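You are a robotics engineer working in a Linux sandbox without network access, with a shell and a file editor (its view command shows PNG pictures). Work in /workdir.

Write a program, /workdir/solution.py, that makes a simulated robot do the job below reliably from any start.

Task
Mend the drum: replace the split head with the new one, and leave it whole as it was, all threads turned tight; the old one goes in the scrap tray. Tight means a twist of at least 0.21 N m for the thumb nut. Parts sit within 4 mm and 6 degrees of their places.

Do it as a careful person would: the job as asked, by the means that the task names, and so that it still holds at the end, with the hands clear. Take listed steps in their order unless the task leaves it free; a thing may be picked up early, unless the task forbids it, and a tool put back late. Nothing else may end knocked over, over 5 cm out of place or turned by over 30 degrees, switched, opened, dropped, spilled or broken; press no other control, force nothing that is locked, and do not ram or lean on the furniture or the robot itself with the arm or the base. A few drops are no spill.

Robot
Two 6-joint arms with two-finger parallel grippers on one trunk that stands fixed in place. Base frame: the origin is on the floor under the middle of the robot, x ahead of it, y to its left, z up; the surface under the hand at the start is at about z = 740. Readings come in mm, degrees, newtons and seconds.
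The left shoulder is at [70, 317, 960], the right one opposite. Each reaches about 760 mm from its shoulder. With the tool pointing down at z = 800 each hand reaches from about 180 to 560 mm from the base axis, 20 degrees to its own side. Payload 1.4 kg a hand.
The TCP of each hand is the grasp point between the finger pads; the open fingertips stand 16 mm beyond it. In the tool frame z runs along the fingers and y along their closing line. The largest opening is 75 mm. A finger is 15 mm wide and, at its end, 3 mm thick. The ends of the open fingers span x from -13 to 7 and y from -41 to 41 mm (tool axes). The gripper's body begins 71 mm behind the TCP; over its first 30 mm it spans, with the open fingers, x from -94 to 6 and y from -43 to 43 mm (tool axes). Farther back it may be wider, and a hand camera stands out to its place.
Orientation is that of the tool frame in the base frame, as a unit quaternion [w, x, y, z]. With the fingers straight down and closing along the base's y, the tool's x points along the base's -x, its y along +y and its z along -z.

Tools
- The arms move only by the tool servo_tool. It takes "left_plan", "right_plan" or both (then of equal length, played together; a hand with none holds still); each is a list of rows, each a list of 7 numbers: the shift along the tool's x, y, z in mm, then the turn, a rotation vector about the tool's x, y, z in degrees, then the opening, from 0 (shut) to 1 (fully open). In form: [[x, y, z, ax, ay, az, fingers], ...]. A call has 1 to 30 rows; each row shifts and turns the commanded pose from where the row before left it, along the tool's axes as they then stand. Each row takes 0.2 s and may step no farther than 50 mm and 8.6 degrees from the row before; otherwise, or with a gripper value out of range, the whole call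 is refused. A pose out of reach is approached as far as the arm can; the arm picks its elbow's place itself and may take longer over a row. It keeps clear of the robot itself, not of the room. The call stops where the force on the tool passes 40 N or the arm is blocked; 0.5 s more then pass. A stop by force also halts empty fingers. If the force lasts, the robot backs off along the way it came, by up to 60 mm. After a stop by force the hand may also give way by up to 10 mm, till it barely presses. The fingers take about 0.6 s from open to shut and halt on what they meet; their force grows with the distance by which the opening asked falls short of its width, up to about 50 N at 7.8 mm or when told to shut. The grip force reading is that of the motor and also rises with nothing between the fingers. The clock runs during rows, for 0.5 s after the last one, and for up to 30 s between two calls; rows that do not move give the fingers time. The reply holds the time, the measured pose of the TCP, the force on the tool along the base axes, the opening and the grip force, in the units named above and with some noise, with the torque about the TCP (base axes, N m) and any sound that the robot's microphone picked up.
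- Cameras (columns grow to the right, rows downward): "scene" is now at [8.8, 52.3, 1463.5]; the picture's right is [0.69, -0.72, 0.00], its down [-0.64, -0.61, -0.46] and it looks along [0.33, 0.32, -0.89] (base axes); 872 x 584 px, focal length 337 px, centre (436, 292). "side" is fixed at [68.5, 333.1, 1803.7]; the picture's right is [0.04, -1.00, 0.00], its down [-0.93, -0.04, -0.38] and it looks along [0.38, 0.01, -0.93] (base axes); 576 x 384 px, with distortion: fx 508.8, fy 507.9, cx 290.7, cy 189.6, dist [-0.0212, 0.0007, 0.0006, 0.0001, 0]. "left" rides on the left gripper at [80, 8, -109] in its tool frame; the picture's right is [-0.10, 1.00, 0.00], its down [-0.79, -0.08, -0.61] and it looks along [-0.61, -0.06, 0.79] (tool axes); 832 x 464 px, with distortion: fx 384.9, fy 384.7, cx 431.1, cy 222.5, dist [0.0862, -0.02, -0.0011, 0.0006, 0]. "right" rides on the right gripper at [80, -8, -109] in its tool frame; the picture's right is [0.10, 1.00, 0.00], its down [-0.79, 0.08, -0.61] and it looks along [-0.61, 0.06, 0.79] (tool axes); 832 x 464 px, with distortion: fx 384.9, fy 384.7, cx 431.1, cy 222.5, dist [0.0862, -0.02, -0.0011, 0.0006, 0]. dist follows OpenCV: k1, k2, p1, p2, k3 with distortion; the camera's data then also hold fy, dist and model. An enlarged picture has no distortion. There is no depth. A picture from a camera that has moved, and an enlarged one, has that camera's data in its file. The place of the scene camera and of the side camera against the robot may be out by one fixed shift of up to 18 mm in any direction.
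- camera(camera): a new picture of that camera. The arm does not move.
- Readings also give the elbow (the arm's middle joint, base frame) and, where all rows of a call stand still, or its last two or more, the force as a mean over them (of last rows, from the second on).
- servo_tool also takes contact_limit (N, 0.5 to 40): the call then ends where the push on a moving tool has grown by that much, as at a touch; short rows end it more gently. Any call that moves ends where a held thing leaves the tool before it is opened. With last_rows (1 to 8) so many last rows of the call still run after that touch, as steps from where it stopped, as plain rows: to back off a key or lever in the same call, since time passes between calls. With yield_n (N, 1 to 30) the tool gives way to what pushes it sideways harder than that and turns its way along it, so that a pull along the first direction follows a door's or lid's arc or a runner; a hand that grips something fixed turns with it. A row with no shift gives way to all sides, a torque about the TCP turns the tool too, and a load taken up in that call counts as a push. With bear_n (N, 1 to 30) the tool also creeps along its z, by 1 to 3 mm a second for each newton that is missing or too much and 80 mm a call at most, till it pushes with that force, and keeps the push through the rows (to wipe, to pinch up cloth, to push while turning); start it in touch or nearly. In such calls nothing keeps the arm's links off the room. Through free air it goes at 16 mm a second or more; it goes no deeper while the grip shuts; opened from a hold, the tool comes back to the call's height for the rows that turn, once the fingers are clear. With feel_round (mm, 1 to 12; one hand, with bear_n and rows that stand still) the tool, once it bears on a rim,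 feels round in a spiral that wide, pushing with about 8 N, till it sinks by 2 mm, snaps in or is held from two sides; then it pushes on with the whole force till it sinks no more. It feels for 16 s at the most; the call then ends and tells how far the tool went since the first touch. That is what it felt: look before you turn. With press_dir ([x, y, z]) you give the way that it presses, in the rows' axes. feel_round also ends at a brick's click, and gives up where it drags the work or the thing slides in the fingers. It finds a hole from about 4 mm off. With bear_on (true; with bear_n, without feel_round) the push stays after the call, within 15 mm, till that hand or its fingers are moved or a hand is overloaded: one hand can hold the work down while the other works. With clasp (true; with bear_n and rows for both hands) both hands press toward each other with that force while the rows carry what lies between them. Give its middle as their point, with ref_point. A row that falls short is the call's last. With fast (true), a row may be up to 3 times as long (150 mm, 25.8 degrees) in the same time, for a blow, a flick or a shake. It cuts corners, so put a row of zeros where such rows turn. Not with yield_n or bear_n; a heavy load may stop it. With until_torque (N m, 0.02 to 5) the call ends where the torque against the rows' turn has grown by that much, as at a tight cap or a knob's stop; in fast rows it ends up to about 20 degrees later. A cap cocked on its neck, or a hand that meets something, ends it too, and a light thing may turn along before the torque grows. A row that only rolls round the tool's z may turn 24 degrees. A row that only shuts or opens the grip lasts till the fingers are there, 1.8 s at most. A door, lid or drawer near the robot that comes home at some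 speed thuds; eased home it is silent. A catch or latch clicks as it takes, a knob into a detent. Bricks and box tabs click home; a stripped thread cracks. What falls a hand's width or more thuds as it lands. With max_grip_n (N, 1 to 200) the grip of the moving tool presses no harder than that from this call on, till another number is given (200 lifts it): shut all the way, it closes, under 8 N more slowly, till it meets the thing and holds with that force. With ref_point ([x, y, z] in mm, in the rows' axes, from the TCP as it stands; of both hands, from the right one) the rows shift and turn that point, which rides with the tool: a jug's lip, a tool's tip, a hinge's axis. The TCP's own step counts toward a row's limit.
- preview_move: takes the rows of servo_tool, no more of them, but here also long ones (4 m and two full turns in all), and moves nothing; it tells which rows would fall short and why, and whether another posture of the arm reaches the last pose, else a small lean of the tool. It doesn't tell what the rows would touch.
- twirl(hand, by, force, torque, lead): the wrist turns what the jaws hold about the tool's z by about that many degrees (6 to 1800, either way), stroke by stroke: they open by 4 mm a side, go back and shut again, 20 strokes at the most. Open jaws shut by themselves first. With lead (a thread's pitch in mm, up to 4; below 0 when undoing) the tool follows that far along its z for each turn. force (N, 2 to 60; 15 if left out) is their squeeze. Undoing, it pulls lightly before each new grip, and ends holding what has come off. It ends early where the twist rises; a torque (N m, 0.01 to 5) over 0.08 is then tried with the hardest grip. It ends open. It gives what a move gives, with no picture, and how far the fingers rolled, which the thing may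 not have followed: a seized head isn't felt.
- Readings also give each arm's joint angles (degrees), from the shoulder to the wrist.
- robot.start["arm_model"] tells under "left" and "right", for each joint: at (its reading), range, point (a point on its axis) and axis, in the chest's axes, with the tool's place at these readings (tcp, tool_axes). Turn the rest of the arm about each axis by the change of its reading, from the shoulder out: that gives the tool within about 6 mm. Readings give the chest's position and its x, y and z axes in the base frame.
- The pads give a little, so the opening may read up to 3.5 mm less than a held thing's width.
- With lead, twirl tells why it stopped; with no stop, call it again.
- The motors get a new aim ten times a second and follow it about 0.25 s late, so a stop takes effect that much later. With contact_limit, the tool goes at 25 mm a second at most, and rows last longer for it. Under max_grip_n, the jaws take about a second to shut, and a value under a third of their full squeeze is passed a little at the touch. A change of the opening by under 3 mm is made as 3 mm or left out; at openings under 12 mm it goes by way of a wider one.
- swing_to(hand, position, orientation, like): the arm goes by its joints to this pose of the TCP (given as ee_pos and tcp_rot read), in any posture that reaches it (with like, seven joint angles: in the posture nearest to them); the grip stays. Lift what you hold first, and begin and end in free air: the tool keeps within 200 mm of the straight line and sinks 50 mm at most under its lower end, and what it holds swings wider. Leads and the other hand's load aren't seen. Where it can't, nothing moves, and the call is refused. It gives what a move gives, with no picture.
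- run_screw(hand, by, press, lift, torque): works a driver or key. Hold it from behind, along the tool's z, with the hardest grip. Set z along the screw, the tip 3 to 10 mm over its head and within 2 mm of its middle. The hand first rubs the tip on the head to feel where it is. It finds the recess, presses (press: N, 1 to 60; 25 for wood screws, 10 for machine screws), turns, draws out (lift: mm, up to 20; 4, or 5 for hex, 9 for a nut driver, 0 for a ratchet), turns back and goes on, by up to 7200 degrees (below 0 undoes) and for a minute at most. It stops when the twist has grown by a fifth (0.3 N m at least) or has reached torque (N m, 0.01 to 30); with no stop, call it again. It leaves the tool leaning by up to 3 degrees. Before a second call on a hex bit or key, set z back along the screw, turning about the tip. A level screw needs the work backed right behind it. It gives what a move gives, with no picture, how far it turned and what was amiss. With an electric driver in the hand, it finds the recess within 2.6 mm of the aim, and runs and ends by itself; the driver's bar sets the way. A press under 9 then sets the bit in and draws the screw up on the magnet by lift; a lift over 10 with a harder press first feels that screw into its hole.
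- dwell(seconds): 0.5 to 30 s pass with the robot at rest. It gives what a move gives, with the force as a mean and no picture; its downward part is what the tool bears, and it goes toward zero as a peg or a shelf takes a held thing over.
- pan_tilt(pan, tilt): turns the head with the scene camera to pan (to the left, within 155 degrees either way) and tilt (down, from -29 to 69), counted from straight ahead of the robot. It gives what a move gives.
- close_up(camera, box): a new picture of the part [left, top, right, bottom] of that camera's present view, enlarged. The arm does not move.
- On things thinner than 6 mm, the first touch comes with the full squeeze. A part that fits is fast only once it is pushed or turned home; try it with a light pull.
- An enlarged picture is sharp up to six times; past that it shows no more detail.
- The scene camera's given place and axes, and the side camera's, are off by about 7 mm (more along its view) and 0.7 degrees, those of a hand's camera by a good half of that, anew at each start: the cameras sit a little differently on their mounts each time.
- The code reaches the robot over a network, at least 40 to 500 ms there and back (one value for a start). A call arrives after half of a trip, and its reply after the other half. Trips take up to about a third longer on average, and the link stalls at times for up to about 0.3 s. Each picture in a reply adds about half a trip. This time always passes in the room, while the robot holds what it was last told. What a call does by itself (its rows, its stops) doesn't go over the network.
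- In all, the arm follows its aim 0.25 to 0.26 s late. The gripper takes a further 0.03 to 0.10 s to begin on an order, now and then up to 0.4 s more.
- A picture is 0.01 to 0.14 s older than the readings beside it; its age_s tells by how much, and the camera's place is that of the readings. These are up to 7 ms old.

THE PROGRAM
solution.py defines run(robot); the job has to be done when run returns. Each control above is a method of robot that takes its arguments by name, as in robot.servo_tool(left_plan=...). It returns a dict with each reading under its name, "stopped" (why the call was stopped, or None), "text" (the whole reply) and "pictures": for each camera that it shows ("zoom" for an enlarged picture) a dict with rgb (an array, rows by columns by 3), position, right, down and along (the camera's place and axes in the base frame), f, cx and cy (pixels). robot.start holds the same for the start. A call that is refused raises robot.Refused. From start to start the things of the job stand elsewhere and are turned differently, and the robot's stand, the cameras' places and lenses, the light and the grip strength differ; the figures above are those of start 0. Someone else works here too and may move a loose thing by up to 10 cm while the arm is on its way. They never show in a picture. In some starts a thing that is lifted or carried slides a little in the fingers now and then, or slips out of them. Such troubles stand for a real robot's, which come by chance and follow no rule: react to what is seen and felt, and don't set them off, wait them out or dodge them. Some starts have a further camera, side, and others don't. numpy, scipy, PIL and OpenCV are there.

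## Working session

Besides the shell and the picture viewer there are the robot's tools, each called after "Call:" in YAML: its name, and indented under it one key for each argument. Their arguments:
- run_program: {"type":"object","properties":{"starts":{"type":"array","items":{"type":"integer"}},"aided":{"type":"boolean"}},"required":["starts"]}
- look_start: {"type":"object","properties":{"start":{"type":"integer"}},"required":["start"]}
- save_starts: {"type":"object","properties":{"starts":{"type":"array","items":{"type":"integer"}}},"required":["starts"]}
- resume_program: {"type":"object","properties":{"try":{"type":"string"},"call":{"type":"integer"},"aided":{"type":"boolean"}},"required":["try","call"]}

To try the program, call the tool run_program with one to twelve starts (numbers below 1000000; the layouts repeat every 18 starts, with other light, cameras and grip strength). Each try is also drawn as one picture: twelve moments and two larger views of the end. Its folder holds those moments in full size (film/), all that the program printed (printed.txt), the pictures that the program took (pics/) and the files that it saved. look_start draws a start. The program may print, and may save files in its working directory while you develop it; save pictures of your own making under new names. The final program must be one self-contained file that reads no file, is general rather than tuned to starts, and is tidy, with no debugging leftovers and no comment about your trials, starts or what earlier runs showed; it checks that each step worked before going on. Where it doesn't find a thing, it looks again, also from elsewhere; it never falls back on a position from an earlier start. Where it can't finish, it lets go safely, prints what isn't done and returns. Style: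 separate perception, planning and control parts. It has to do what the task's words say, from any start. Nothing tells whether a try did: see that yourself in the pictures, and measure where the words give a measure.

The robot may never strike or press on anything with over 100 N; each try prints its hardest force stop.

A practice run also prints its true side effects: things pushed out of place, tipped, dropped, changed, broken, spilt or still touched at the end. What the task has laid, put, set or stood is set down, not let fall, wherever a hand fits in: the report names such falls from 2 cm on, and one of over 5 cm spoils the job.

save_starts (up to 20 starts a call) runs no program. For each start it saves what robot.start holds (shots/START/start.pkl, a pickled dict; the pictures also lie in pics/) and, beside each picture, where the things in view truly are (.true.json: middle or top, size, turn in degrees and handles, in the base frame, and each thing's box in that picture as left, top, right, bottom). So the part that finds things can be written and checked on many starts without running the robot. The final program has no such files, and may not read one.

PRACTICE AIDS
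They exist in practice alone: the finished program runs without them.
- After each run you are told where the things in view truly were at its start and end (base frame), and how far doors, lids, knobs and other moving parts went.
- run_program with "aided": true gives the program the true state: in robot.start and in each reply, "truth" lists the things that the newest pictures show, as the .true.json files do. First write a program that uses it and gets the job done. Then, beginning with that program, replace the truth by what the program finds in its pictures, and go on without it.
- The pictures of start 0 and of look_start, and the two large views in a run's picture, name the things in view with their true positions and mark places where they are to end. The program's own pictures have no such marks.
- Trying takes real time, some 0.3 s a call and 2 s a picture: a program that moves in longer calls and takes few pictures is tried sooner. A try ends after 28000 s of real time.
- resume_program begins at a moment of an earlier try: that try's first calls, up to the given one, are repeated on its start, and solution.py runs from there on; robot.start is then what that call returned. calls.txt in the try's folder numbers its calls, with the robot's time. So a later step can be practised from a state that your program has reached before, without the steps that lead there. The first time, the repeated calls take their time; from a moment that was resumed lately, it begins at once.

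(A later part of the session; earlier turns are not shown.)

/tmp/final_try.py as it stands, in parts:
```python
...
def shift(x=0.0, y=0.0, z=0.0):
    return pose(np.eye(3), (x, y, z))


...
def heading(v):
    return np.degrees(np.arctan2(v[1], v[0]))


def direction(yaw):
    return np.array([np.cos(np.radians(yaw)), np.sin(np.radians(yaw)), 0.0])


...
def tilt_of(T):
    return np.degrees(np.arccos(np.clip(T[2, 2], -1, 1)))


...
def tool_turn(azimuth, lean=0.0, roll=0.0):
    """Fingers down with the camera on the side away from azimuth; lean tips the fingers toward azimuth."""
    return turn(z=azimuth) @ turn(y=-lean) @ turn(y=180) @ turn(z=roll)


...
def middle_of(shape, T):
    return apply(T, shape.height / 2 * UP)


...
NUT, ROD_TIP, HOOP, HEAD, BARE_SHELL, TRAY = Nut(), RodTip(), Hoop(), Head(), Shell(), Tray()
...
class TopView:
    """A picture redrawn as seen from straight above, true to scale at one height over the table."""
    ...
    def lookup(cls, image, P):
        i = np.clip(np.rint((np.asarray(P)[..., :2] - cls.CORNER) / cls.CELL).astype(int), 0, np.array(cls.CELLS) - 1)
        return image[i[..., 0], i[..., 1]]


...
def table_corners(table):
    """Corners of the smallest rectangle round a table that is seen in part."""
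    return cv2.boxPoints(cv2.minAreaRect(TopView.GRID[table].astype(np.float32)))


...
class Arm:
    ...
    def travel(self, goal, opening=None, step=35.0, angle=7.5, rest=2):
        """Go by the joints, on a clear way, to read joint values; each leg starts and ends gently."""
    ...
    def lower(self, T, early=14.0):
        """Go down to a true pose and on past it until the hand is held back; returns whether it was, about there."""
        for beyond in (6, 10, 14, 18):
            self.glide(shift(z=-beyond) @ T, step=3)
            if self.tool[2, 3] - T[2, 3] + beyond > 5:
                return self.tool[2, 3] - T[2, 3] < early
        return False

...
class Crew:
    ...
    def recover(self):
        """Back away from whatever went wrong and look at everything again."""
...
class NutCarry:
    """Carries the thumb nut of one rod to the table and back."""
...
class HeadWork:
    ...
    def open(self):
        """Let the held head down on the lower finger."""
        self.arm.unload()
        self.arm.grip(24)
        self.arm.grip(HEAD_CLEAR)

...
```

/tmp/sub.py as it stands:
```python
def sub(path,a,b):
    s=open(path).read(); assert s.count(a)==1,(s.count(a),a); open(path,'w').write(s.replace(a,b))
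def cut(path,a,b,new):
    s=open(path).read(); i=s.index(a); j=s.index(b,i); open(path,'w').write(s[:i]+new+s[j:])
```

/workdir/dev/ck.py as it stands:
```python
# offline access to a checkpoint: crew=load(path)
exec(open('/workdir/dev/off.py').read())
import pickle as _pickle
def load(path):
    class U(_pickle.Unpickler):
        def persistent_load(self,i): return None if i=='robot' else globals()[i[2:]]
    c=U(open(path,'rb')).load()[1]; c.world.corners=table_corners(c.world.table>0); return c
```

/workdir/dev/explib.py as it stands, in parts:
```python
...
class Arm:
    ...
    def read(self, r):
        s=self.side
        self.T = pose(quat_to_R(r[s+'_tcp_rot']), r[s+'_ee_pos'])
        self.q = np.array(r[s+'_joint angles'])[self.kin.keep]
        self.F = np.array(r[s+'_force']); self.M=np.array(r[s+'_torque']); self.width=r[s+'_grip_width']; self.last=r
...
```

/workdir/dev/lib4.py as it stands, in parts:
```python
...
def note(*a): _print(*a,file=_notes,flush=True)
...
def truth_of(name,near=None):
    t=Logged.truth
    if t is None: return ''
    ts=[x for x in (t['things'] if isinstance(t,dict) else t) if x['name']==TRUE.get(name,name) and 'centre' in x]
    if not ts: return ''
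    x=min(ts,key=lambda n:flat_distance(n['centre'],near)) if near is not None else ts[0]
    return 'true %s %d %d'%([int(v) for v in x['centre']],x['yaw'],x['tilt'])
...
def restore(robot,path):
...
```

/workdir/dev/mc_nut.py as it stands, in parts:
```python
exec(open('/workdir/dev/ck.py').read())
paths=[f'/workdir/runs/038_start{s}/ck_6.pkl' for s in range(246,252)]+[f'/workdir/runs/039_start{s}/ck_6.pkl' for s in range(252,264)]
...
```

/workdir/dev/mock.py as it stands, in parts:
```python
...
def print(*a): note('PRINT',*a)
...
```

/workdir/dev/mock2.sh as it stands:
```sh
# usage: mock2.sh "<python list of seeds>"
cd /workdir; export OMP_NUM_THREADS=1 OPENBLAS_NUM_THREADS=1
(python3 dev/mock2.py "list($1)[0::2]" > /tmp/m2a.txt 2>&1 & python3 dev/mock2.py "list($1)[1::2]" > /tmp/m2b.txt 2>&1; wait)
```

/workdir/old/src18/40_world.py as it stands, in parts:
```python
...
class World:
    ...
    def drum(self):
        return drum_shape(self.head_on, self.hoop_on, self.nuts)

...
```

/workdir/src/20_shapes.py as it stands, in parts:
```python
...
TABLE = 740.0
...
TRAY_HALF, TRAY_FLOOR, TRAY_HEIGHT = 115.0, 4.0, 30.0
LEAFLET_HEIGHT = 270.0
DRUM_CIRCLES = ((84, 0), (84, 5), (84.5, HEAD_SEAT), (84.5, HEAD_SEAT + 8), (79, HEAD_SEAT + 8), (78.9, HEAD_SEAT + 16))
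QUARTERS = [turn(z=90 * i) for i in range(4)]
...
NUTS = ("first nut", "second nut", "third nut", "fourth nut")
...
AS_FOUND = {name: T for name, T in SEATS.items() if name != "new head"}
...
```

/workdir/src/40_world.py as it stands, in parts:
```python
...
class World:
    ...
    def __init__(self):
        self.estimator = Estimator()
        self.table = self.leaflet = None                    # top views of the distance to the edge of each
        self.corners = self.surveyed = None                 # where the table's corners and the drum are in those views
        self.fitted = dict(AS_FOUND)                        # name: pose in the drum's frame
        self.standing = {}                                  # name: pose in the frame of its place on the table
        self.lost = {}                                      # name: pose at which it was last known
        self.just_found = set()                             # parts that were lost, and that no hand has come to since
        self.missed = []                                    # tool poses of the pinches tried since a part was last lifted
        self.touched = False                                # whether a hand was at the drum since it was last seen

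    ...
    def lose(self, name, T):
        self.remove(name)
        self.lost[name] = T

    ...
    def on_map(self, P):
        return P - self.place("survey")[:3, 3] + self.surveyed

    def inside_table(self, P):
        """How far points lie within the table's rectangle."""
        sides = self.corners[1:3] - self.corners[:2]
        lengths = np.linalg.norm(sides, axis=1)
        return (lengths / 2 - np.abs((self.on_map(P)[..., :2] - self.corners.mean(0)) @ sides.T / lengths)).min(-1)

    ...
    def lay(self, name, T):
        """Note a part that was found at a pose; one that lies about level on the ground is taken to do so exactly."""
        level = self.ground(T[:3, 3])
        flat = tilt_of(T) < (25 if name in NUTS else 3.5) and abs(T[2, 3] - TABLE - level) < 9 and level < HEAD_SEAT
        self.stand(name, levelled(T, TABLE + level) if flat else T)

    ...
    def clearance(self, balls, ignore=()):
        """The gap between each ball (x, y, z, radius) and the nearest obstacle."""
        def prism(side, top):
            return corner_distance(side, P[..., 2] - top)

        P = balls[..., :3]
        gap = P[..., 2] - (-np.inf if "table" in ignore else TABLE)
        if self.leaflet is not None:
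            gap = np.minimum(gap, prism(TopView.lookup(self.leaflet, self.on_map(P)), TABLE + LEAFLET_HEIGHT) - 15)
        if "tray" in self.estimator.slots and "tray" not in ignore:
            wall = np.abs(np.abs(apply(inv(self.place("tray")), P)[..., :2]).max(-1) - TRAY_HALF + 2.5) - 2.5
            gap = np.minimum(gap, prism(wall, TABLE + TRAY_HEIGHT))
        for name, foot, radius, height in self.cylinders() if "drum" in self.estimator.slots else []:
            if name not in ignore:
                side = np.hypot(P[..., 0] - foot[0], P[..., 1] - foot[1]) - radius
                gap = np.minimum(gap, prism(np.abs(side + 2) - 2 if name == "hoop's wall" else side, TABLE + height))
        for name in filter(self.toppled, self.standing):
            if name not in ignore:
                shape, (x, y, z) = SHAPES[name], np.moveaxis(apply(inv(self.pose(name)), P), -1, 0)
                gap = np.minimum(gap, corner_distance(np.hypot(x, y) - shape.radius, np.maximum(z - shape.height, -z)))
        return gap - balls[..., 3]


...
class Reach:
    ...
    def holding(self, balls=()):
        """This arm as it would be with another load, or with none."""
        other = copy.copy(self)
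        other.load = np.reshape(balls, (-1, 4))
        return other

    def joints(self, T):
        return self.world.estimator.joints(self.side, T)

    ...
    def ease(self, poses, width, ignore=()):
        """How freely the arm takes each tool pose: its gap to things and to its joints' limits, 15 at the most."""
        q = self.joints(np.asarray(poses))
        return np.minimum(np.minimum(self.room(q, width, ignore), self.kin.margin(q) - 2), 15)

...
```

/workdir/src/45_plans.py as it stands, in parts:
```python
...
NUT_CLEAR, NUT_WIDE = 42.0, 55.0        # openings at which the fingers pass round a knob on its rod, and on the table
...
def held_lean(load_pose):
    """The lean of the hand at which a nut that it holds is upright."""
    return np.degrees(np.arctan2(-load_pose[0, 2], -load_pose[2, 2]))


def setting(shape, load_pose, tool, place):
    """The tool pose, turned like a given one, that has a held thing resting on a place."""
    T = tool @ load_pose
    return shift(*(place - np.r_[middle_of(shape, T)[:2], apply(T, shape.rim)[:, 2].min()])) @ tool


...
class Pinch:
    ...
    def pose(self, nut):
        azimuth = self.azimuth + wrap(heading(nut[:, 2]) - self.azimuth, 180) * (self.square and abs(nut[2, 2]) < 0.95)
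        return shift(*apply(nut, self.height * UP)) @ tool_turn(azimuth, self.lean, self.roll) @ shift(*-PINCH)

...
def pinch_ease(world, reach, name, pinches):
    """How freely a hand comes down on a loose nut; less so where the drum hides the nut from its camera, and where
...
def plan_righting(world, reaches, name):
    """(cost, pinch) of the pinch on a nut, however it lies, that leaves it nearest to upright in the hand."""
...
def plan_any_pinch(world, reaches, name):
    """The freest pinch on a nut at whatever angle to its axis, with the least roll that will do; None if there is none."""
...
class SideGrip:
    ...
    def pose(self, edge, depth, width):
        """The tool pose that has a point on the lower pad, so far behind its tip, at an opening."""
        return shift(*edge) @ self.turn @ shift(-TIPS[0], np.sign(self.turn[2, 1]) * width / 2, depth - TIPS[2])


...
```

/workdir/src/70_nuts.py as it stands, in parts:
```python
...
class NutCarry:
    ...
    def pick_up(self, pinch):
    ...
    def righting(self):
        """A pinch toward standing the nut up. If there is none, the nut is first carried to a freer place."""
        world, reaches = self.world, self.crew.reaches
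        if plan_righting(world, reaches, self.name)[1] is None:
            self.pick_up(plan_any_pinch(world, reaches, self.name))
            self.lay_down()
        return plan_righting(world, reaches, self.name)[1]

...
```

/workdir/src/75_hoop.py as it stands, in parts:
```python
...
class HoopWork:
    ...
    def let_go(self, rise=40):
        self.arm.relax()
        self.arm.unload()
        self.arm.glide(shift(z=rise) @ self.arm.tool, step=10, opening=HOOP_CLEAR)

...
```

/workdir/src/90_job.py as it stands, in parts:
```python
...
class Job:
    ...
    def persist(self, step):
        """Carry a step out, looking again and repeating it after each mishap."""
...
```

```bash
cd /workdir; for d in $(grep -l "left the tool" runs/*/printed.txt runs/*/notes.txt | xargs -n1 dirname | sort -u); do echo -n "$d: "; cat $d/notes.txt $d/printed.txt 2>/dev/null | grep -B22 "Mishap.*left the tool\|Error.*left the tool" | grep -o "in [a-z_]*$" | sed 's/in //' | grep -v "^persist$\|^play$\|^_send$\|^do$\|^run$" | tr '\n' ' ' | cut -c1-170; echo; done; ls runs | wc -l
```

```text
runs/018_start1: 
runs/019_start2: 
runs/023_start41: 
runs/025_start38: 
runs/025_start44: 
runs/025_start58: 
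runs/027_start219: 
runs/027_start222: 
runs/027_start226: 
runs/033_start235: 
runs/034_start102: 
runs/034_start104: 
runs/034_start105: 
runs/037_start147: 
runs/037_start155: 
runs/038_start243: 
runs/038_start246: 
runs/039_start255: 
runs/039_start256: 
runs/039_start258: 
runs/040_start274: 
runs/045_start276: 
runs/047_start299: 
229
```

```bash
cd /workdir; for d in $(grep -l "left the tool" runs/*/printed.txt runs/*/notes.txt | xargs -n1 dirname | sort -u); do echo -n "$d: "; cat $d/notes.txt $d/printed.txt 2>/dev/null | grep -m1 -B400 "left the tool" | grep -E "^(HEAD|NUT|PICK|HOVER|STEP|==|  hoop|  spot|CHECK|ck)" | tail -2 | cut -c1-50 | tr '\n' '|'; echo; done; grep -m1 -B3 -A3 "left the tool" runs/039_start255/notes.txt | cut -c1-250
```

```text
runs/018_start1:   hoop options [(-7, 'l', array([664., 318.])), (-|NUT 0 {'side': 'left', 'lean': 36, 'lo': np.float6|
runs/019_start2: CHECKPOINT 2 451 take the hoop off t 897.2 real 15|  hoop options [(-12, 'l', array([328., 210.])), (|
runs/023_start41: NUT 1 left 0 -148 62 t 1885.7|NUT 3 right 0 -81 129 t 1824.0|
runs/025_start38: CHECKPOINT 2 499 take the hoop off t 911.2 real 20|  hoop options [(-13, 'l', array([328., 210.])), (|
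runs/025_start44: CHECKPOINT 5 501 put the hoop back t 941.3 real 21|  hoop take [(-3, 'l'), (3, 'l'), (3, 'l')]|
runs/025_start58: CHECKPOINT 5 486 put the hoop back t 887.2 real 19|  hoop take [(-2, 'l'), (3, 'l'), (3, 'l')]|
runs/027_start219: CHECKPOINT 3 445 put the split head in the scrap t|HEAD drum left -90 -69 14 -111 38 t 845.3|
runs/027_start222: NUT 1 left 8 -142 68 t 597.4|  spot [472.  78. 740.] -3 False lean 8|
runs/027_start226: CHECKPOINT 5 533 put the hoop back t 947.3 real 17|  hoop take [(-3, 'r'), (-2, 'r'), (3, 'r')]|
runs/033_start235: CHECKPOINT 5 541 put the hoop back t 1087.6 real 1|  hoop take [(-3, 'l'), (5, 'l'), (3, 'l')]|
runs/034_start102: CHECKPOINT 5 511 put the hoop back t 1095.3 real 1|  hoop take [(-3, 'l'), (2, 'l'), (3, 'l')]|
runs/034_start104: PICK first nut left 67 -42 8.0 True 0 tilt 180|PICK first nut left 91 39 30.700000000000003 True |
runs/034_start105: CHECKPOINT 2 410 take the hoop off t 905.7 real 12|  hoop options [(21, 'l', array([664., 318.])), (2|
runs/037_start147: CHECKPOINT 2 411 take the hoop off t 859.8 real 12|  hoop options [(17, 'l', array([652., 318.])), (1|
runs/037_start155: HEAD drum left -90 -72 14 -93 38 t 964.0|HEAD drum left -90 -72 14 -93 38 t 1176.9|
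runs/038_start243: CHECKPOINT 3 456 put the split head in the scrap t|HEAD drum left -90 -72 10 -114 38 t 998.5|
runs/038_start246: CHECKPOINT 2 448 take the hoop off t 789.0 real 13|  hoop options [(13, 'l', array([664., 306.])), (5|
runs/039_start255: CHECKPOINT 3 444 put the split head in the scrap t|HEAD drum left -90 -66 14 -114 38 t 940.5|
runs/039_start256: CHECKPOINT 5 492 put the hoop back t 1006.2 real 1|  hoop take [(-3, 'r'), (-2, 'r'), (4, 'r')]|
runs/039_start258: PICK fourth nut right 7 16 32.7 True 0 tilt 0|PICK fourth nut right 84 45 8.0 True 0 tilt 180|
runs/040_start274: 
runs/045_start276: 
runs/047_start299: 
 look drum l 0.4 # 452 sup 0.57 n 185 sur 1 d [ 0.6  0.6 -0.3  0.1] est [413.8   5.8] 90.6 
  core l 0 # 452 sup 0.67 n 80 sur 1 d [ 0.4  0.3 -0.3 -0. ]
   enter miss [-2.07  1.86  0.8 ] [-1.3  1.7  3.6]
   # 457 servo_tool ['stopped in row 3 (left hand): the held thing left the tool; the commanded pose is now the measured one']
MISHAP # 457 _send < play < glide < hoist < lift < take_from_shell < take < scrap_old_head | stopped in row 3 (left hand): the held thing left the tool; the commanded pose is now the measured one
   route 0 32.0
   travel l miss [-0.41  0.23  0.21  0.04  0.3  -0.22] fr [0.29 0.7  0.42 0.28 0.36 0.51] sag [ 0.08 -0.03 -0.2   0.12 -0.05  0.08]
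```

```bash
cd /workdir; export OMP_NUM_THREADS=1 OPENBLAS_NUM_THREADS=1; python - <<'E'
exec(open('/tmp/sub.py').read())
sub('/workdir/src/20_shapes.py','LEAFLET_HEIGHT = 270.0\n','LEAFLET_HEIGHT, LEAFLET_SLOPE = 270.0, 0.35             # it leans back by more than this for each mm of height\n')
sub('/workdir/src/40_world.py','''        self.fitted = dict(AS_FOUND) ''','''        self.leaflet_lean = np.zeros(3)                     # the leaflet is passed as if it stood upright, while room allows
        self.fitted = dict(AS_FOUND) ''')
sub('/workdir/src/40_world.py','''    def inside_table(self, P):''','''    def use_room_over_leaflet(self):
        """Let the hands into the air over the leaflet's face, which leans back from the drum."""
        ways = TopView.GRID[self.leaflet == 0] - self.surveyed[:2]
        if len(ways):
            self.leaflet_lean = LEAFLET_SLOPE * direction(heading(ways[np.linalg.norm(ways, axis=1).argmin()]))

    def inside_table(self, P):''')
sub('/workdir/src/40_world.py','''            gap = np.minimum(gap, prism(TopView.lookup(self.leaflet, self.on_map(P)), TABLE + LEAFLET_HEIGHT) - 15)''','''            side = TopView.lookup(self.leaflet, self.on_map(P) - np.minimum(P[..., 2:] - TABLE, LEAFLET_HEIGHT) * self.leaflet_lean)
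            gap = np.minimum(gap, prism(side, TABLE + LEAFLET_HEIGHT) - 15)''')
sub('/workdir/src/70_nuts.py','''        if plan_righting(world, reaches, self.name)[1] is None:
            self.pick_up(plan_any''','''        if not (plan_righting(world, reaches, self.name)[1] or plan_any_pinch(world, reaches, self.name)):
            world.use_room_over_leaflet()
        if not plan_righting(world, reaches, self.name)[1]:
            self.pick_up(plan_any''')
sub('/workdir/dev/ck.py','c.world.corners=','c.world.leaflet_lean=np.zeros(3); c.world.corners=')
E
grep -n "def distance_from" -A4 src/*.py | cut -c1-170; grep -n "def heading" -A3 src/00*.py
cat > /tmp/tx.py <<'E'
exec(open('/workdir/dev/ck.py').read())
cases=[o for k in (0,1) for o in pickle.load(open(f'/tmp/mc_nut{k}.pkl','rb'))]
for path,i,T,kind,e,leaf,g,d in cases:
    c=load(path); w=c.world; name=NUTS[i]; w.lay(name,T); w.use_room_over_leaflet()
    cost,r=plan_righting(w,c.reaches,name); p=plan_any_pinch(w,c.reaches,name)
    print(path[-12:-9],i,T[:2,3],kind,'%.1f leaf %.0f'%(e,leaf),'n %.0f'%heading(w.leaflet_lean),'| right',round(cost),'any',p and (p.side[0],p.azimuth,p.lean,p.roll,pinch_ease(w,c.arms[p.side].reach.holding(),name,[p]).round(1)))
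E
python /tmp/tx.py
```

```text
src/25_scene.py:165:def distance_from(mask):
src/25_scene.py-166-    return TopView.CELL * np.minimum(cv2.distanceTransform((~mask).astype(np.uint8), cv2.DIST_L2, 5), 500)
src/25_scene.py-167-
src/25_scene.py-168-
src/25_scene.py-169-def map_table(pic, camera, colours, round_things):
86:def heading(v):
87-    return np.degrees(np.arctan2(v[1], v[0]))
88-
89-
246 0 [ 610.2 -150.8] b -4.6 leaf 45 n -45 | right 40 any ('r', 0, 33, 0, array([1.9]))
246 0 [731.   -7.8] X -99.0 leaf 113 n -45 | right 180 any None
246 0 [ 671.5 -101.8] X -99.0 leaf 37 n -45 | right 180 any ('r', 0, 39, 0, array([-4.6]))
248 3 [ 369.9 -119.2] b -2.2 leaf 205 n -45 | right 180 any ('r', 90, 21, 30, array([-2.2]))
250 0 [207.9  -6.9] b -3.9 leaf 446 n -45 | right 180 any ('r', 165, 21, 90, array([-3.9]))
250 2 [ 611.  -112.6] b -0.6 leaf 65 n -45 | right 180 any ('r', 15, 27, 0, array([4.]))
250 2 [ 579.8 -133.6] b -0.6 leaf 65 n -45 | right 90 any ('r', 15, 21, 0, array([4.4]))
252 3 [613.4 321.3] X -99.0 leaf 40 n -0 | right 180 any ('l', 330, 33, 0, array([1.]))
254 3 [720.4 194.8] b -4.6 leaf 39 n 37 | right 180 any ('l', 0, 45, 0, array([1.]))
256 2 [142.7 -63.5] X -99.0 leaf 446 n -45 | right 180 any None
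256 3 [ 571.9 -178.6] b -0.0 leaf 64 n -45 | right 85 any ('r', 45, 21, 0, array([4.4]))
262 3 [ 585.2 -127.5] b -0.6 leaf 62 n -53 | right 180 any ('r', 15, 21, 0, array([4.4]))
249 2 [ 555.5 -162.1] b -0.6 leaf 59 n -45 | right 180 any ('r', 60, 9, 0, array([5.1]))
249 3 [ 632.  -119.7] b -4.6 leaf 48 n -45 | right 180 any ('r', 0, 33, 0, array([3.2]))
251 0 [ 566.3 -259.6] b -4.2 leaf 32 n -45 | right 21 any ('r', 315, 27, 0, array([3.3]))
251 0 [ 543.3 -287.2] b -5.1 leaf 28 n -45 | right 180 any ('r', 315, 27, 0, array([1.]))
251 0 [ 560.1 -270.6] b -4.6 leaf 41 n -45 | right 36 any ('r', 285, 33, 0, array([3.2]))
253 3 [ 569.7 -227.8] b -4.6 leaf 22 n -47 | right 180 any ('r', 315, 33, 0, array([1.]))
253 3 [ 548.8 -215.5] b -1.1 leaf 54 n -47 | right 28 any ('r', 90, -9, 0, array([5.1]))
259 0 [ 655.7 -111.1] b -5.4 leaf 45 n -45 | right 180 any ('r', 0, 39, 0, array([3.2]))
259 3 [ 587.9 -189.2] b -4.6 leaf 39 n -45 | right 52 any ('r', 345, 33, 0, array([3.2]))
261 0 [557.3  11.2] b -3.9 leaf 168 n -38 | right 180 any ('l', 330, 21, -90, array([-3.9]))
263 0 [718.   36.1] X -99.0 leaf 128 n -47 | right 180 any None
263 3 [ 596.3 -136.4] b -4.6 leaf 48 n -47 | right 102 any ('r', 345, 33, 0, array([3.7]))
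```

```bash
cd /workdir; ls dev/x_*; cat dev/x_wedge.py; grep -n "CHECKPOINT" runs/039_start259/notes.txt; grep -n "def checkpoint" -B2 -A26 dev/lib4.py; cat build.sh
```

```text
dev/x_draw.py
dev/x_drop.py
dev/x_jam.py
dev/x_proof.py
dev/x_provoke.py
dev/x_release.py
dev/x_resume.py
dev/x_tip.py
dev/x_topple.py
dev/x_torque.py
dev/x_torque2.py
dev/x_wedge.py

def main(robot):
    import glob,re
    for run in glob.glob('/workdir/runs/03[89]_*')+glob.glob('/workdir/runs/041_*'):
        m=re.search(r'CHECKPOINT 5 \d+ .* t (\S+) real',open(run+'/notes.txt').read())
        if m and abs(float(m[1])-robot.start['t'])<0.3 and run[-3:] in '261 260 249 266 246': break
    else: raise SystemExit('no checkpoint')
    job=restore(robot,run+'/ck_5.pkl'); crew,W=job.crew,job.world
    if getattr(W,'corners',None) is None: W.corners=table_corners(W.table>0)
    spot=W.pose('hoop')
    for dz in HIGH:
        side,grip=plan_hoop_take(W,crew.reaches,crew.eye); w=HoopWork(crew,side); a=w.arm
        w.take(shift(z=dz)@grip); a.glide(shift(-60,0,40)@a.tool); a.glide(shift(60,0,-30)@a.tool); crew.eyes.check_load(a)
        note('HIGH',dz,'tips',apply(inv(a.load_pose),TIPS)[2].round(1),'in grip',untwist(a.load_pose@grip)[3:],'tool tilt %.1f'%(180-tilt_of(a.tool)),'w',a.width,truth_of('hoop'))
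        w.set_down(spot)
    for dz in DEEP_:
        side,grip=plan_hoop_take(W,crew.reaches,crew.eye); w=HoopWork(crew,side); a=w.arm
        w.take(shift(z=dz)@grip); note('DEEP',dz,'tips',apply(inv(a.load_pose),TIPS)[2].round(1))
        q=plan_hoop_quarter(W,a.reach,inv(a.load_pose),crew.eye); leave=w.leave_on_drum
        def pressed():
            a.wind(a.tool,PRESS,3,2); note('PRESSED',a.force,truth_of('hoop')); leave()
        w.leave_on_drum=pressed; w.put_on(q)
        note('LEFT',truth_of('hoop'),truth_of('new head'),on_seat('hoop',job.pose_on_drum('hoop')))
        w.take(q@grip); w.set_down(spot@inv(q)); W.stand('hoop',W.pose('hoop')@q)
HIGH=(0,3,6,8); DEEP_=(-6,-8); PRESS=10
1:CHECKPOINT 0 0 find the parts t 0 real 0
17:CHECKPOINT 1 20 take the thumb nuts off t 27.5 real 46
391:CHECKPOINT 2 433 take the hoop off t 766.4 real 1197
409:CHECKPOINT 3 449 put the split head in the scrap tray t 804.0 real 1243
435:CHECKPOINT 4 478 lay the new head on the shell t 857.8 real 1307
473:CHECKPOINT 5 514 put the hoop back t 917.2 real 1378
508:CHECKPOINT 6 539 put the thumb nuts back t 961.7 real 1449
872:CHECKPOINT 7 977 tighten the thumb nuts t 1743.8 real 2644
1246:CHECKPOINT 8 1262 leave the drum in its place t 2146.0 real 3307
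1264:CHECKPOINT 9 1276 see that all is in its place t 2177.2 real 3354
63-    note(' sight',arm.load,'#',Logged.count,'sup %.2f n %d'%(fit.support,fit.count),'moved',untwist(inv(guess)@fit.T).round(1),'rel',c.round(1),'yaw %.1f tilt %.1f'%(heading(T[:,0]),tilt_of(T)),truth_of(arm.load),truth_of('drum'))
64-    overlay('s',pic,SHAPES[arm.load],fit.T,others)
65:def checkpoint(job,name=None):
66-    name=name or str(10-len(job.steps))
67-    class P(_pickle.Pickler):
68-        def persistent_id(self,o):
69-            if isinstance(o,Logged): return 'robot'
70-            if isinstance(o,type) and globals().get(o.__name__) is o and o.__module__==Crew.__module__: return 'C:'+o.__name__
71-        def reducer_override(self,o):
72-            if isinstance(o,Picture): return (_copyreg._reconstructor,(type(o),object,None),{k:v for k,v in o.__dict__.items() if k not in ('rgb','tone','blocked')})
73-            if type(o).__module__==Crew.__module__ and not isinstance(o,type): return (_copyreg._reconstructor,(type(o),object,None),{k:({a:b for a,b in v.items() if a!='pictures'} if k=='reply' else v) for k,v in o.__dict__.items()})
74-            return NotImplemented
75-    with open(f'ck_{name}.pkl','wb') as f: P(f).dump((Logged.count,job.crew,job.tightened,len(job.steps)))
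76-    note('CHECKPOINT',name,Logged.count,job.steps[0][0],'t',Logged.time,'real %.0f'%(_time.time()-job.crew.robot.t0))
77-def restore(robot,path):
78-    class U(_pickle.Unpickler):
79-        def persistent_load(self,i): return robot if i=='robot' else globals()[i[2:]]
80-    Logged.count,crew,tight,left=U(open(path,'rb')).load()
81-    global Crew
82-    C=Crew; Crew=lambda r: crew
83-    try: job=Job(robot)
84-    finally: Crew=C
85-    job.tightened=tight if isinstance(tight,list) else [0]*4; left+=isinstance(tight,set); job.steps=job.steps[len(job.steps)-left:]
86-    return job
87-def run(robot):
88-    robot=Logged(robot)
89-    try: main(robot)
90-    except BaseException:
91-        note(_tb.format_exc()); raise
#!/bin/bash
# usage: build.sh [dev files...]
cd /workdir; cat src/*.py "$@" > solution.py; python3 -c "import ast;ast.parse(open('solution.py').read())"
```

```bash
cd /workdir; cat > dev/x_leaf.py <<'E'

def main(robot):
    job=restore(robot,'/workdir/runs/039_start259/ck_6.pkl'); crew,W=job.crew,job.world
    W.corners=table_corners(W.table>0); W.leaflet_lean=np.zeros(3)
    i=min(range(4),key=lambda i:W.pose(NUTS[i])[1,3]); name=NUTS[i]; right=[crew.arms['right'].reach.holding()]
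    for place,az in (((640,-112),10),((660,-100),15),((592,-180),0)):
        W.use_room_over_leaflet(); c=NutCarry(crew,i)
        c.pick_up(plan_righting(W,right,name)[1]); a=crew.arm
        Ts=[setting(NUT,a.load_pose,tool_turn(az+d,lean),np.array([*place,TABLE])) for d in (0,-10,10,-20) for lean in range(33,52,3)]
        e=a.reach.holding().ease(Ts,NUT_WIDE,['table']); T=Ts[int(e.argmax())]; note('LAY',place,e.max(),held_lean(a.load_pose))
        a.travel(a.joints(shift(z=20)@T)); a.lower(T)
        try: c.let_go()
        except Mishap as m: note('let go',m)
        if name in W.standing: W.lose(name,W.pose(name))
        crew.recover()
        W.leaflet_lean=np.zeros(3); p=plan_any_pinch(W,crew.reaches,name)
        note('LAID',middle_of(NUT,W.pose(name)),tilt_of(W.pose(name)),heading(W.pose(name)[:,2]),'upright model',p and pinch_ease(W,crew.arms[p.side].reach,name,[p]))
        W.use_room_over_leaflet()
        job.persist(NutCarry(crew,i).stand)
        note('STOOD',W.pose(name)[:3,3],truth_of('leaflet'))
E
bash build.sh dev/lib4.py dev/x_leaf.py
```

```text
(no output)
```

Call:
resume_program:
  try: "039_start259"
  call: 539
  aided: true

```text
start 259: the program ran to its end; ended at 1250 s after 186 calls; force stops 0; side effects: none; picture: runs/048_start259/film.png
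truly, at the start (base frame, mm): new head middle [754.0, 116.0, 779.0], turned -96.0 degrees; drum hoop middle [417.0, 7.0, 821.0], turned -135.0 degrees; thumb nut middle [417.0, -92.0, 831.0], turned -135.0 degrees; thumb nut middle [516.0, 7.0, 831.0], turned -135.0 degrees; thumb nut middle [417.0, 106.0, 831.0], turned -135.0 degrees; thumb nut middle [318.0, 7.0, 831.0], turned -135.0 degrees; split head middle [417.0, 7.0, 809.0], turned -135.0 degrees; scrap tray top [287.0, -236.0, 744.0], turned -141.0 degrees; scrap tray middle [287.0, -236.0, 755.0], turned -141.0 degrees; small drum shell middle [417.0, 7.0, 783.0], turned -135.0 degrees; leaflet middle [659.0, -284.0, 873.0], turned -136.0 degrees
truly, at the end (base frame, mm): new head middle [420.0, 8.0, 809.0], turned -118.0 degrees; drum hoop middle [421.0, 7.0, 821.0], turned -133.0 degrees; thumb nut middle [497.0, -163.0, 758.0], turned -46.0 degrees; thumb nut middle [608.0, 29.0, 758.0], turned -137.0 degrees; thumb nut middle [376.0, 160.0, 758.0], turned -29.0 degrees; thumb nut middle [555.0, 341.0, 758.0], turned -6.0 degrees; split head middle [290.0, -220.0, 752.0], turned -108.0 degrees; scrap tray top [287.0, -236.0, 744.0], turned -141.0 degrees; small drum shell middle [419.0, 7.0, 783.0], turned -133.0 degrees; leaflet middle [659.0, -284.0, 873.0], turned -136.0 degrees; scrap tray middle [287.0, -236.0, 755.0], turned -141.0 degrees; head rest middle [754.0, 116.0, 762.0], turned -96.0 degrees
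```

```bash
cd /workdir; cp old/solution_047.py solution.py; d=$(ls -d runs/048*); grep -E "^(LAY|LAID|STOOD|PICK|MISHAP|let go|  lay|  spot)" $d/notes.txt | cut -c1-200
```

```text
PICK fourth nut right 18 3 30.700000000000003 True 0 tilt 0
LAY (640, -112) 13.0 2.8894657463357825
LAID [ 632.69 -117.26  751.99] 71.67933970129529 172.22594354623396 upright model [-4.78]
PICK fourth nut right 352 45 30.700000000000003 True 0 tilt 72
  spot [ 460. -150.  740.] -59 lean -26
STOOD [ 462.37 -147.72  740.  ] true [659, -284, 873] -136 0
PICK fourth nut right -4 3 30.700000000000003 True 0 tilt 0
LAY (660, -100) 10.58759880065918 2.6815914624500894
LAID [656.57 -99.69 753.67] 71.75530734818105 172.06440783328114 upright model [-5.]
PICK fourth nut right 352 45 30.700000000000003 True 0 tilt 72
  spot [ 460. -150.  740.] -59 lean -27
STOOD [ 459.45 -150.06  740.  ] true [659, -284, 873] -136 0
PICK fourth nut right -4 3 30.700000000000003 True 0 tilt 0
LAY (592, -180) 7.399999618530273 2.81250006321744
let go the fourth nut is not seen where it was
LAID [ 541.75 -158.89  759.43] 179.81719103819592 26.263906986809143 upright model [3.2]
PICK fourth nut right -9 45 8.0 True 0 tilt 180
  lay [ 365.85 -463.39] 80 lean -134 tilt 106
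PICK fourth nut right -100 -36 30.700000000000003 True 0 tilt 71
  spot [ 496. -162.  740.] 18 lean 34
STOOD [ 499.04 -162.97  740.  ] true [659, -284, 873] -136 0
```

```bash
cd /workdir; export OMP_NUM_THREADS=1 OPENBLAS_NUM_THREADS=1; python - <<'E'
exec(open('/tmp/sub.py').read())
sub('/workdir/src/40_world.py','''    def use_room_over_leaflet(self):
        """Let the hands into the air over the leaflet's face, which leans back from the drum."""
        ways = TopView.GRID[self.leaflet == 0] - self.surveyed[:2]
        if len(ways):
''','''    def use_room_over_leaflet(self, name):
        """If a part lies near the leaflet, let the hands into the air over its face, which leans back from the drum."""
        ways = TopView.GRID[self.leaflet == 0] - self.surveyed[:2]
        if len(ways) and TopView.lookup(self.leaflet, self.on_map(self.place(name)[:3, 3])) < 120:
''')
sub('/workdir/src/40_world.py','''            side = TopView.lookup(self.leaflet, self.on_map(P) - np.minimum(P[..., 2:] - TABLE, LEAFLET_HEIGHT) * self.leaflet_lean)
            gap = np.minimum(gap, prism(side, TABLE + LEAFLET_HEIGHT) - 15)''','''            below = self.on_map(P) - np.minimum(P[..., 2:] - TABLE, LEAFLET_HEIGHT) * self.leaflet_lean
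            gap = np.minimum(gap, prism(TopView.lookup(self.leaflet, below), TABLE + LEAFLET_HEIGHT) - 15)''')
sub('/workdir/src/70_nuts.py','''        if not (plan_righting(world, reaches, self.name)[1] or plan_any_pinch(world, reaches, self.name)):
            world.use_room_over_leaflet()
        if not plan_righting(world, reaches, self.name)[1]:
''','''        if plan_righting(world, reaches, self.name)[1] is None:
            world.use_room_over_leaflet(self.name)
        if plan_righting(world, reaches, self.name)[1] is None:
''')
E
sed -i 's/w.use_room_over_leaflet()/w.use_room_over_leaflet(name)/' /tmp/tx.py; python /tmp/tx.py | cut -c1-120 | head -9
bash final.sh | grep -v "unused in"; grep -c "DBG\|note(" solution.py; diff solution.py old/solution_047.py
bash dev/mock2.sh "[10000+s for s in range(252,264)]"; cat /tmp/m2a.txt /tmp/m2b.txt | cut -c1-160 | tail -14
```

```text
246 0 [ 610.2 -150.8] b -4.6 leaf 45 n -45 | right 40 any ('r', 0, 33, 0, array([1.9]))
246 0 [731.   -7.8] X -99.0 leaf 113 n 0 | right 180 any None
246 0 [ 671.5 -101.8] X -99.0 leaf 37 n -45 | right 180 any ('r', 0, 39, 0, array([-4.6]))
248 3 [ 369.9 -119.2] b -2.2 leaf 205 n 0 | right 180 any ('r', 90, 21, 30, array([-2.2]))
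250 0 [207.9  -6.9] b -3.9 leaf 446 n 0 | right 180 any ('r', 165, 21, 90, array([-3.9]))
250 2 [ 611.  -112.6] b -0.6 leaf 65 n -45 | right 180 any ('r', 15, 27, 0, array([4.]))
250 2 [ 579.8 -133.6] b -0.6 leaf 65 n -45 | right 90 any ('r', 15, 21, 0, array([4.4]))
252 3 [613.4 321.3] X -99.0 leaf 40 n -0 | right 180 any ('l', 330, 33, 0, array([1.]))
254 3 [720.4 194.8] b -4.6 leaf 39 n 37 | right 180 any ('l', 0, 45, 0, array([1.]))
undefined []
unused defs []
unused names []
unused attrs []
3422 lines; 54 over 120; 2 over 130; longest 131
0
520c520
< LEAFLET_HEIGHT, LEAFLET_SLOPE = 270.0, 0.35             # it leans back by more than this for each mm of height
---
> LEAFLET_HEIGHT = 270.0
1165d1164
<         self.leaflet_lean = np.zeros(3)                     # the leaflet is passed as if it stood upright, while room allows
1236,1241d1234
<     def use_room_over_leaflet(self, name):
<         """If a part lies near the leaflet, let the hands into the air over its face, which leans back from the drum."""
<         ways = TopView.GRID[self.leaflet == 0] - self.surveyed[:2]
<         if len(ways) and TopView.lookup(self.leaflet, self.on_map(self.place(name)[:3, 3])) < 120:
<             self.leaflet_lean = LEAFLET_SLOPE * direction(heading(ways[np.linalg.norm(ways, axis=1).argmin()]))
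< 
1305,1306c1298
<             below = self.on_map(P) - np.minimum(P[..., 2:] - TABLE, LEAFLET_HEIGHT) * self.leaflet_lean
<             gap = np.minimum(gap, prism(TopView.lookup(self.leaflet, below), TABLE + LEAFLET_HEIGHT) - 15)
---
>             gap = np.minimum(gap, prism(TopView.lookup(self.leaflet, self.on_map(P)), TABLE + LEAFLET_HEIGHT) - 15)
2882,2883d2873
<         if plan_righting(world, reaches, self.name)[1] is None:
<             world.use_room_over_leaflet(self.name)
10252 L0 t 1653 cpu 24 llllrhllllllllllllllll 
10254 L2 t 2086 cpu 23 lllrrhlllrrllllllrrlll 
10256 L4 t 1721 cpu 32 rrlllhllrrrllrrllrrllr 
10258 L6 t 1800 cpu 28 lrrrrhrrrllrrrrrrllrrr 
10260 L8 t 1895 cpu 38 rrlllhlllrrllllllrrlll 
10262 L10 t 1849 cpu 39 lllrlhrllllllrrllllllr 
10253 L1 t 1904 cpu 31 lllrlhlllrrllllllrrlll 
10255 L3 t 1902 cpu 59 lllrlhlllrrllllllrrlll 
10257 L5 t 1712 cpu 35 llrrlhrrlllrrllrrllrrl 
10259 L7 t 1876 cpu 33 lllrrhlllrrllllllrrlll 
10261 L9 t 1868 cpu 25 lllrlhlllrrllllllrrlll 
10263 L11 t 1895 cpu 28 llrrlhllrrrllrrllrrllr 
```

```bash
cd /workdir; cp -r src old/src_049; cp solution.py old/solution_049.py; grep -c "DBG\|note(\|truth\|open(" solution.py; grep -n "open(" solution.py
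```

```text
3
3162:    def open(self):
3181:        self.open()
3210:        self.open()
```

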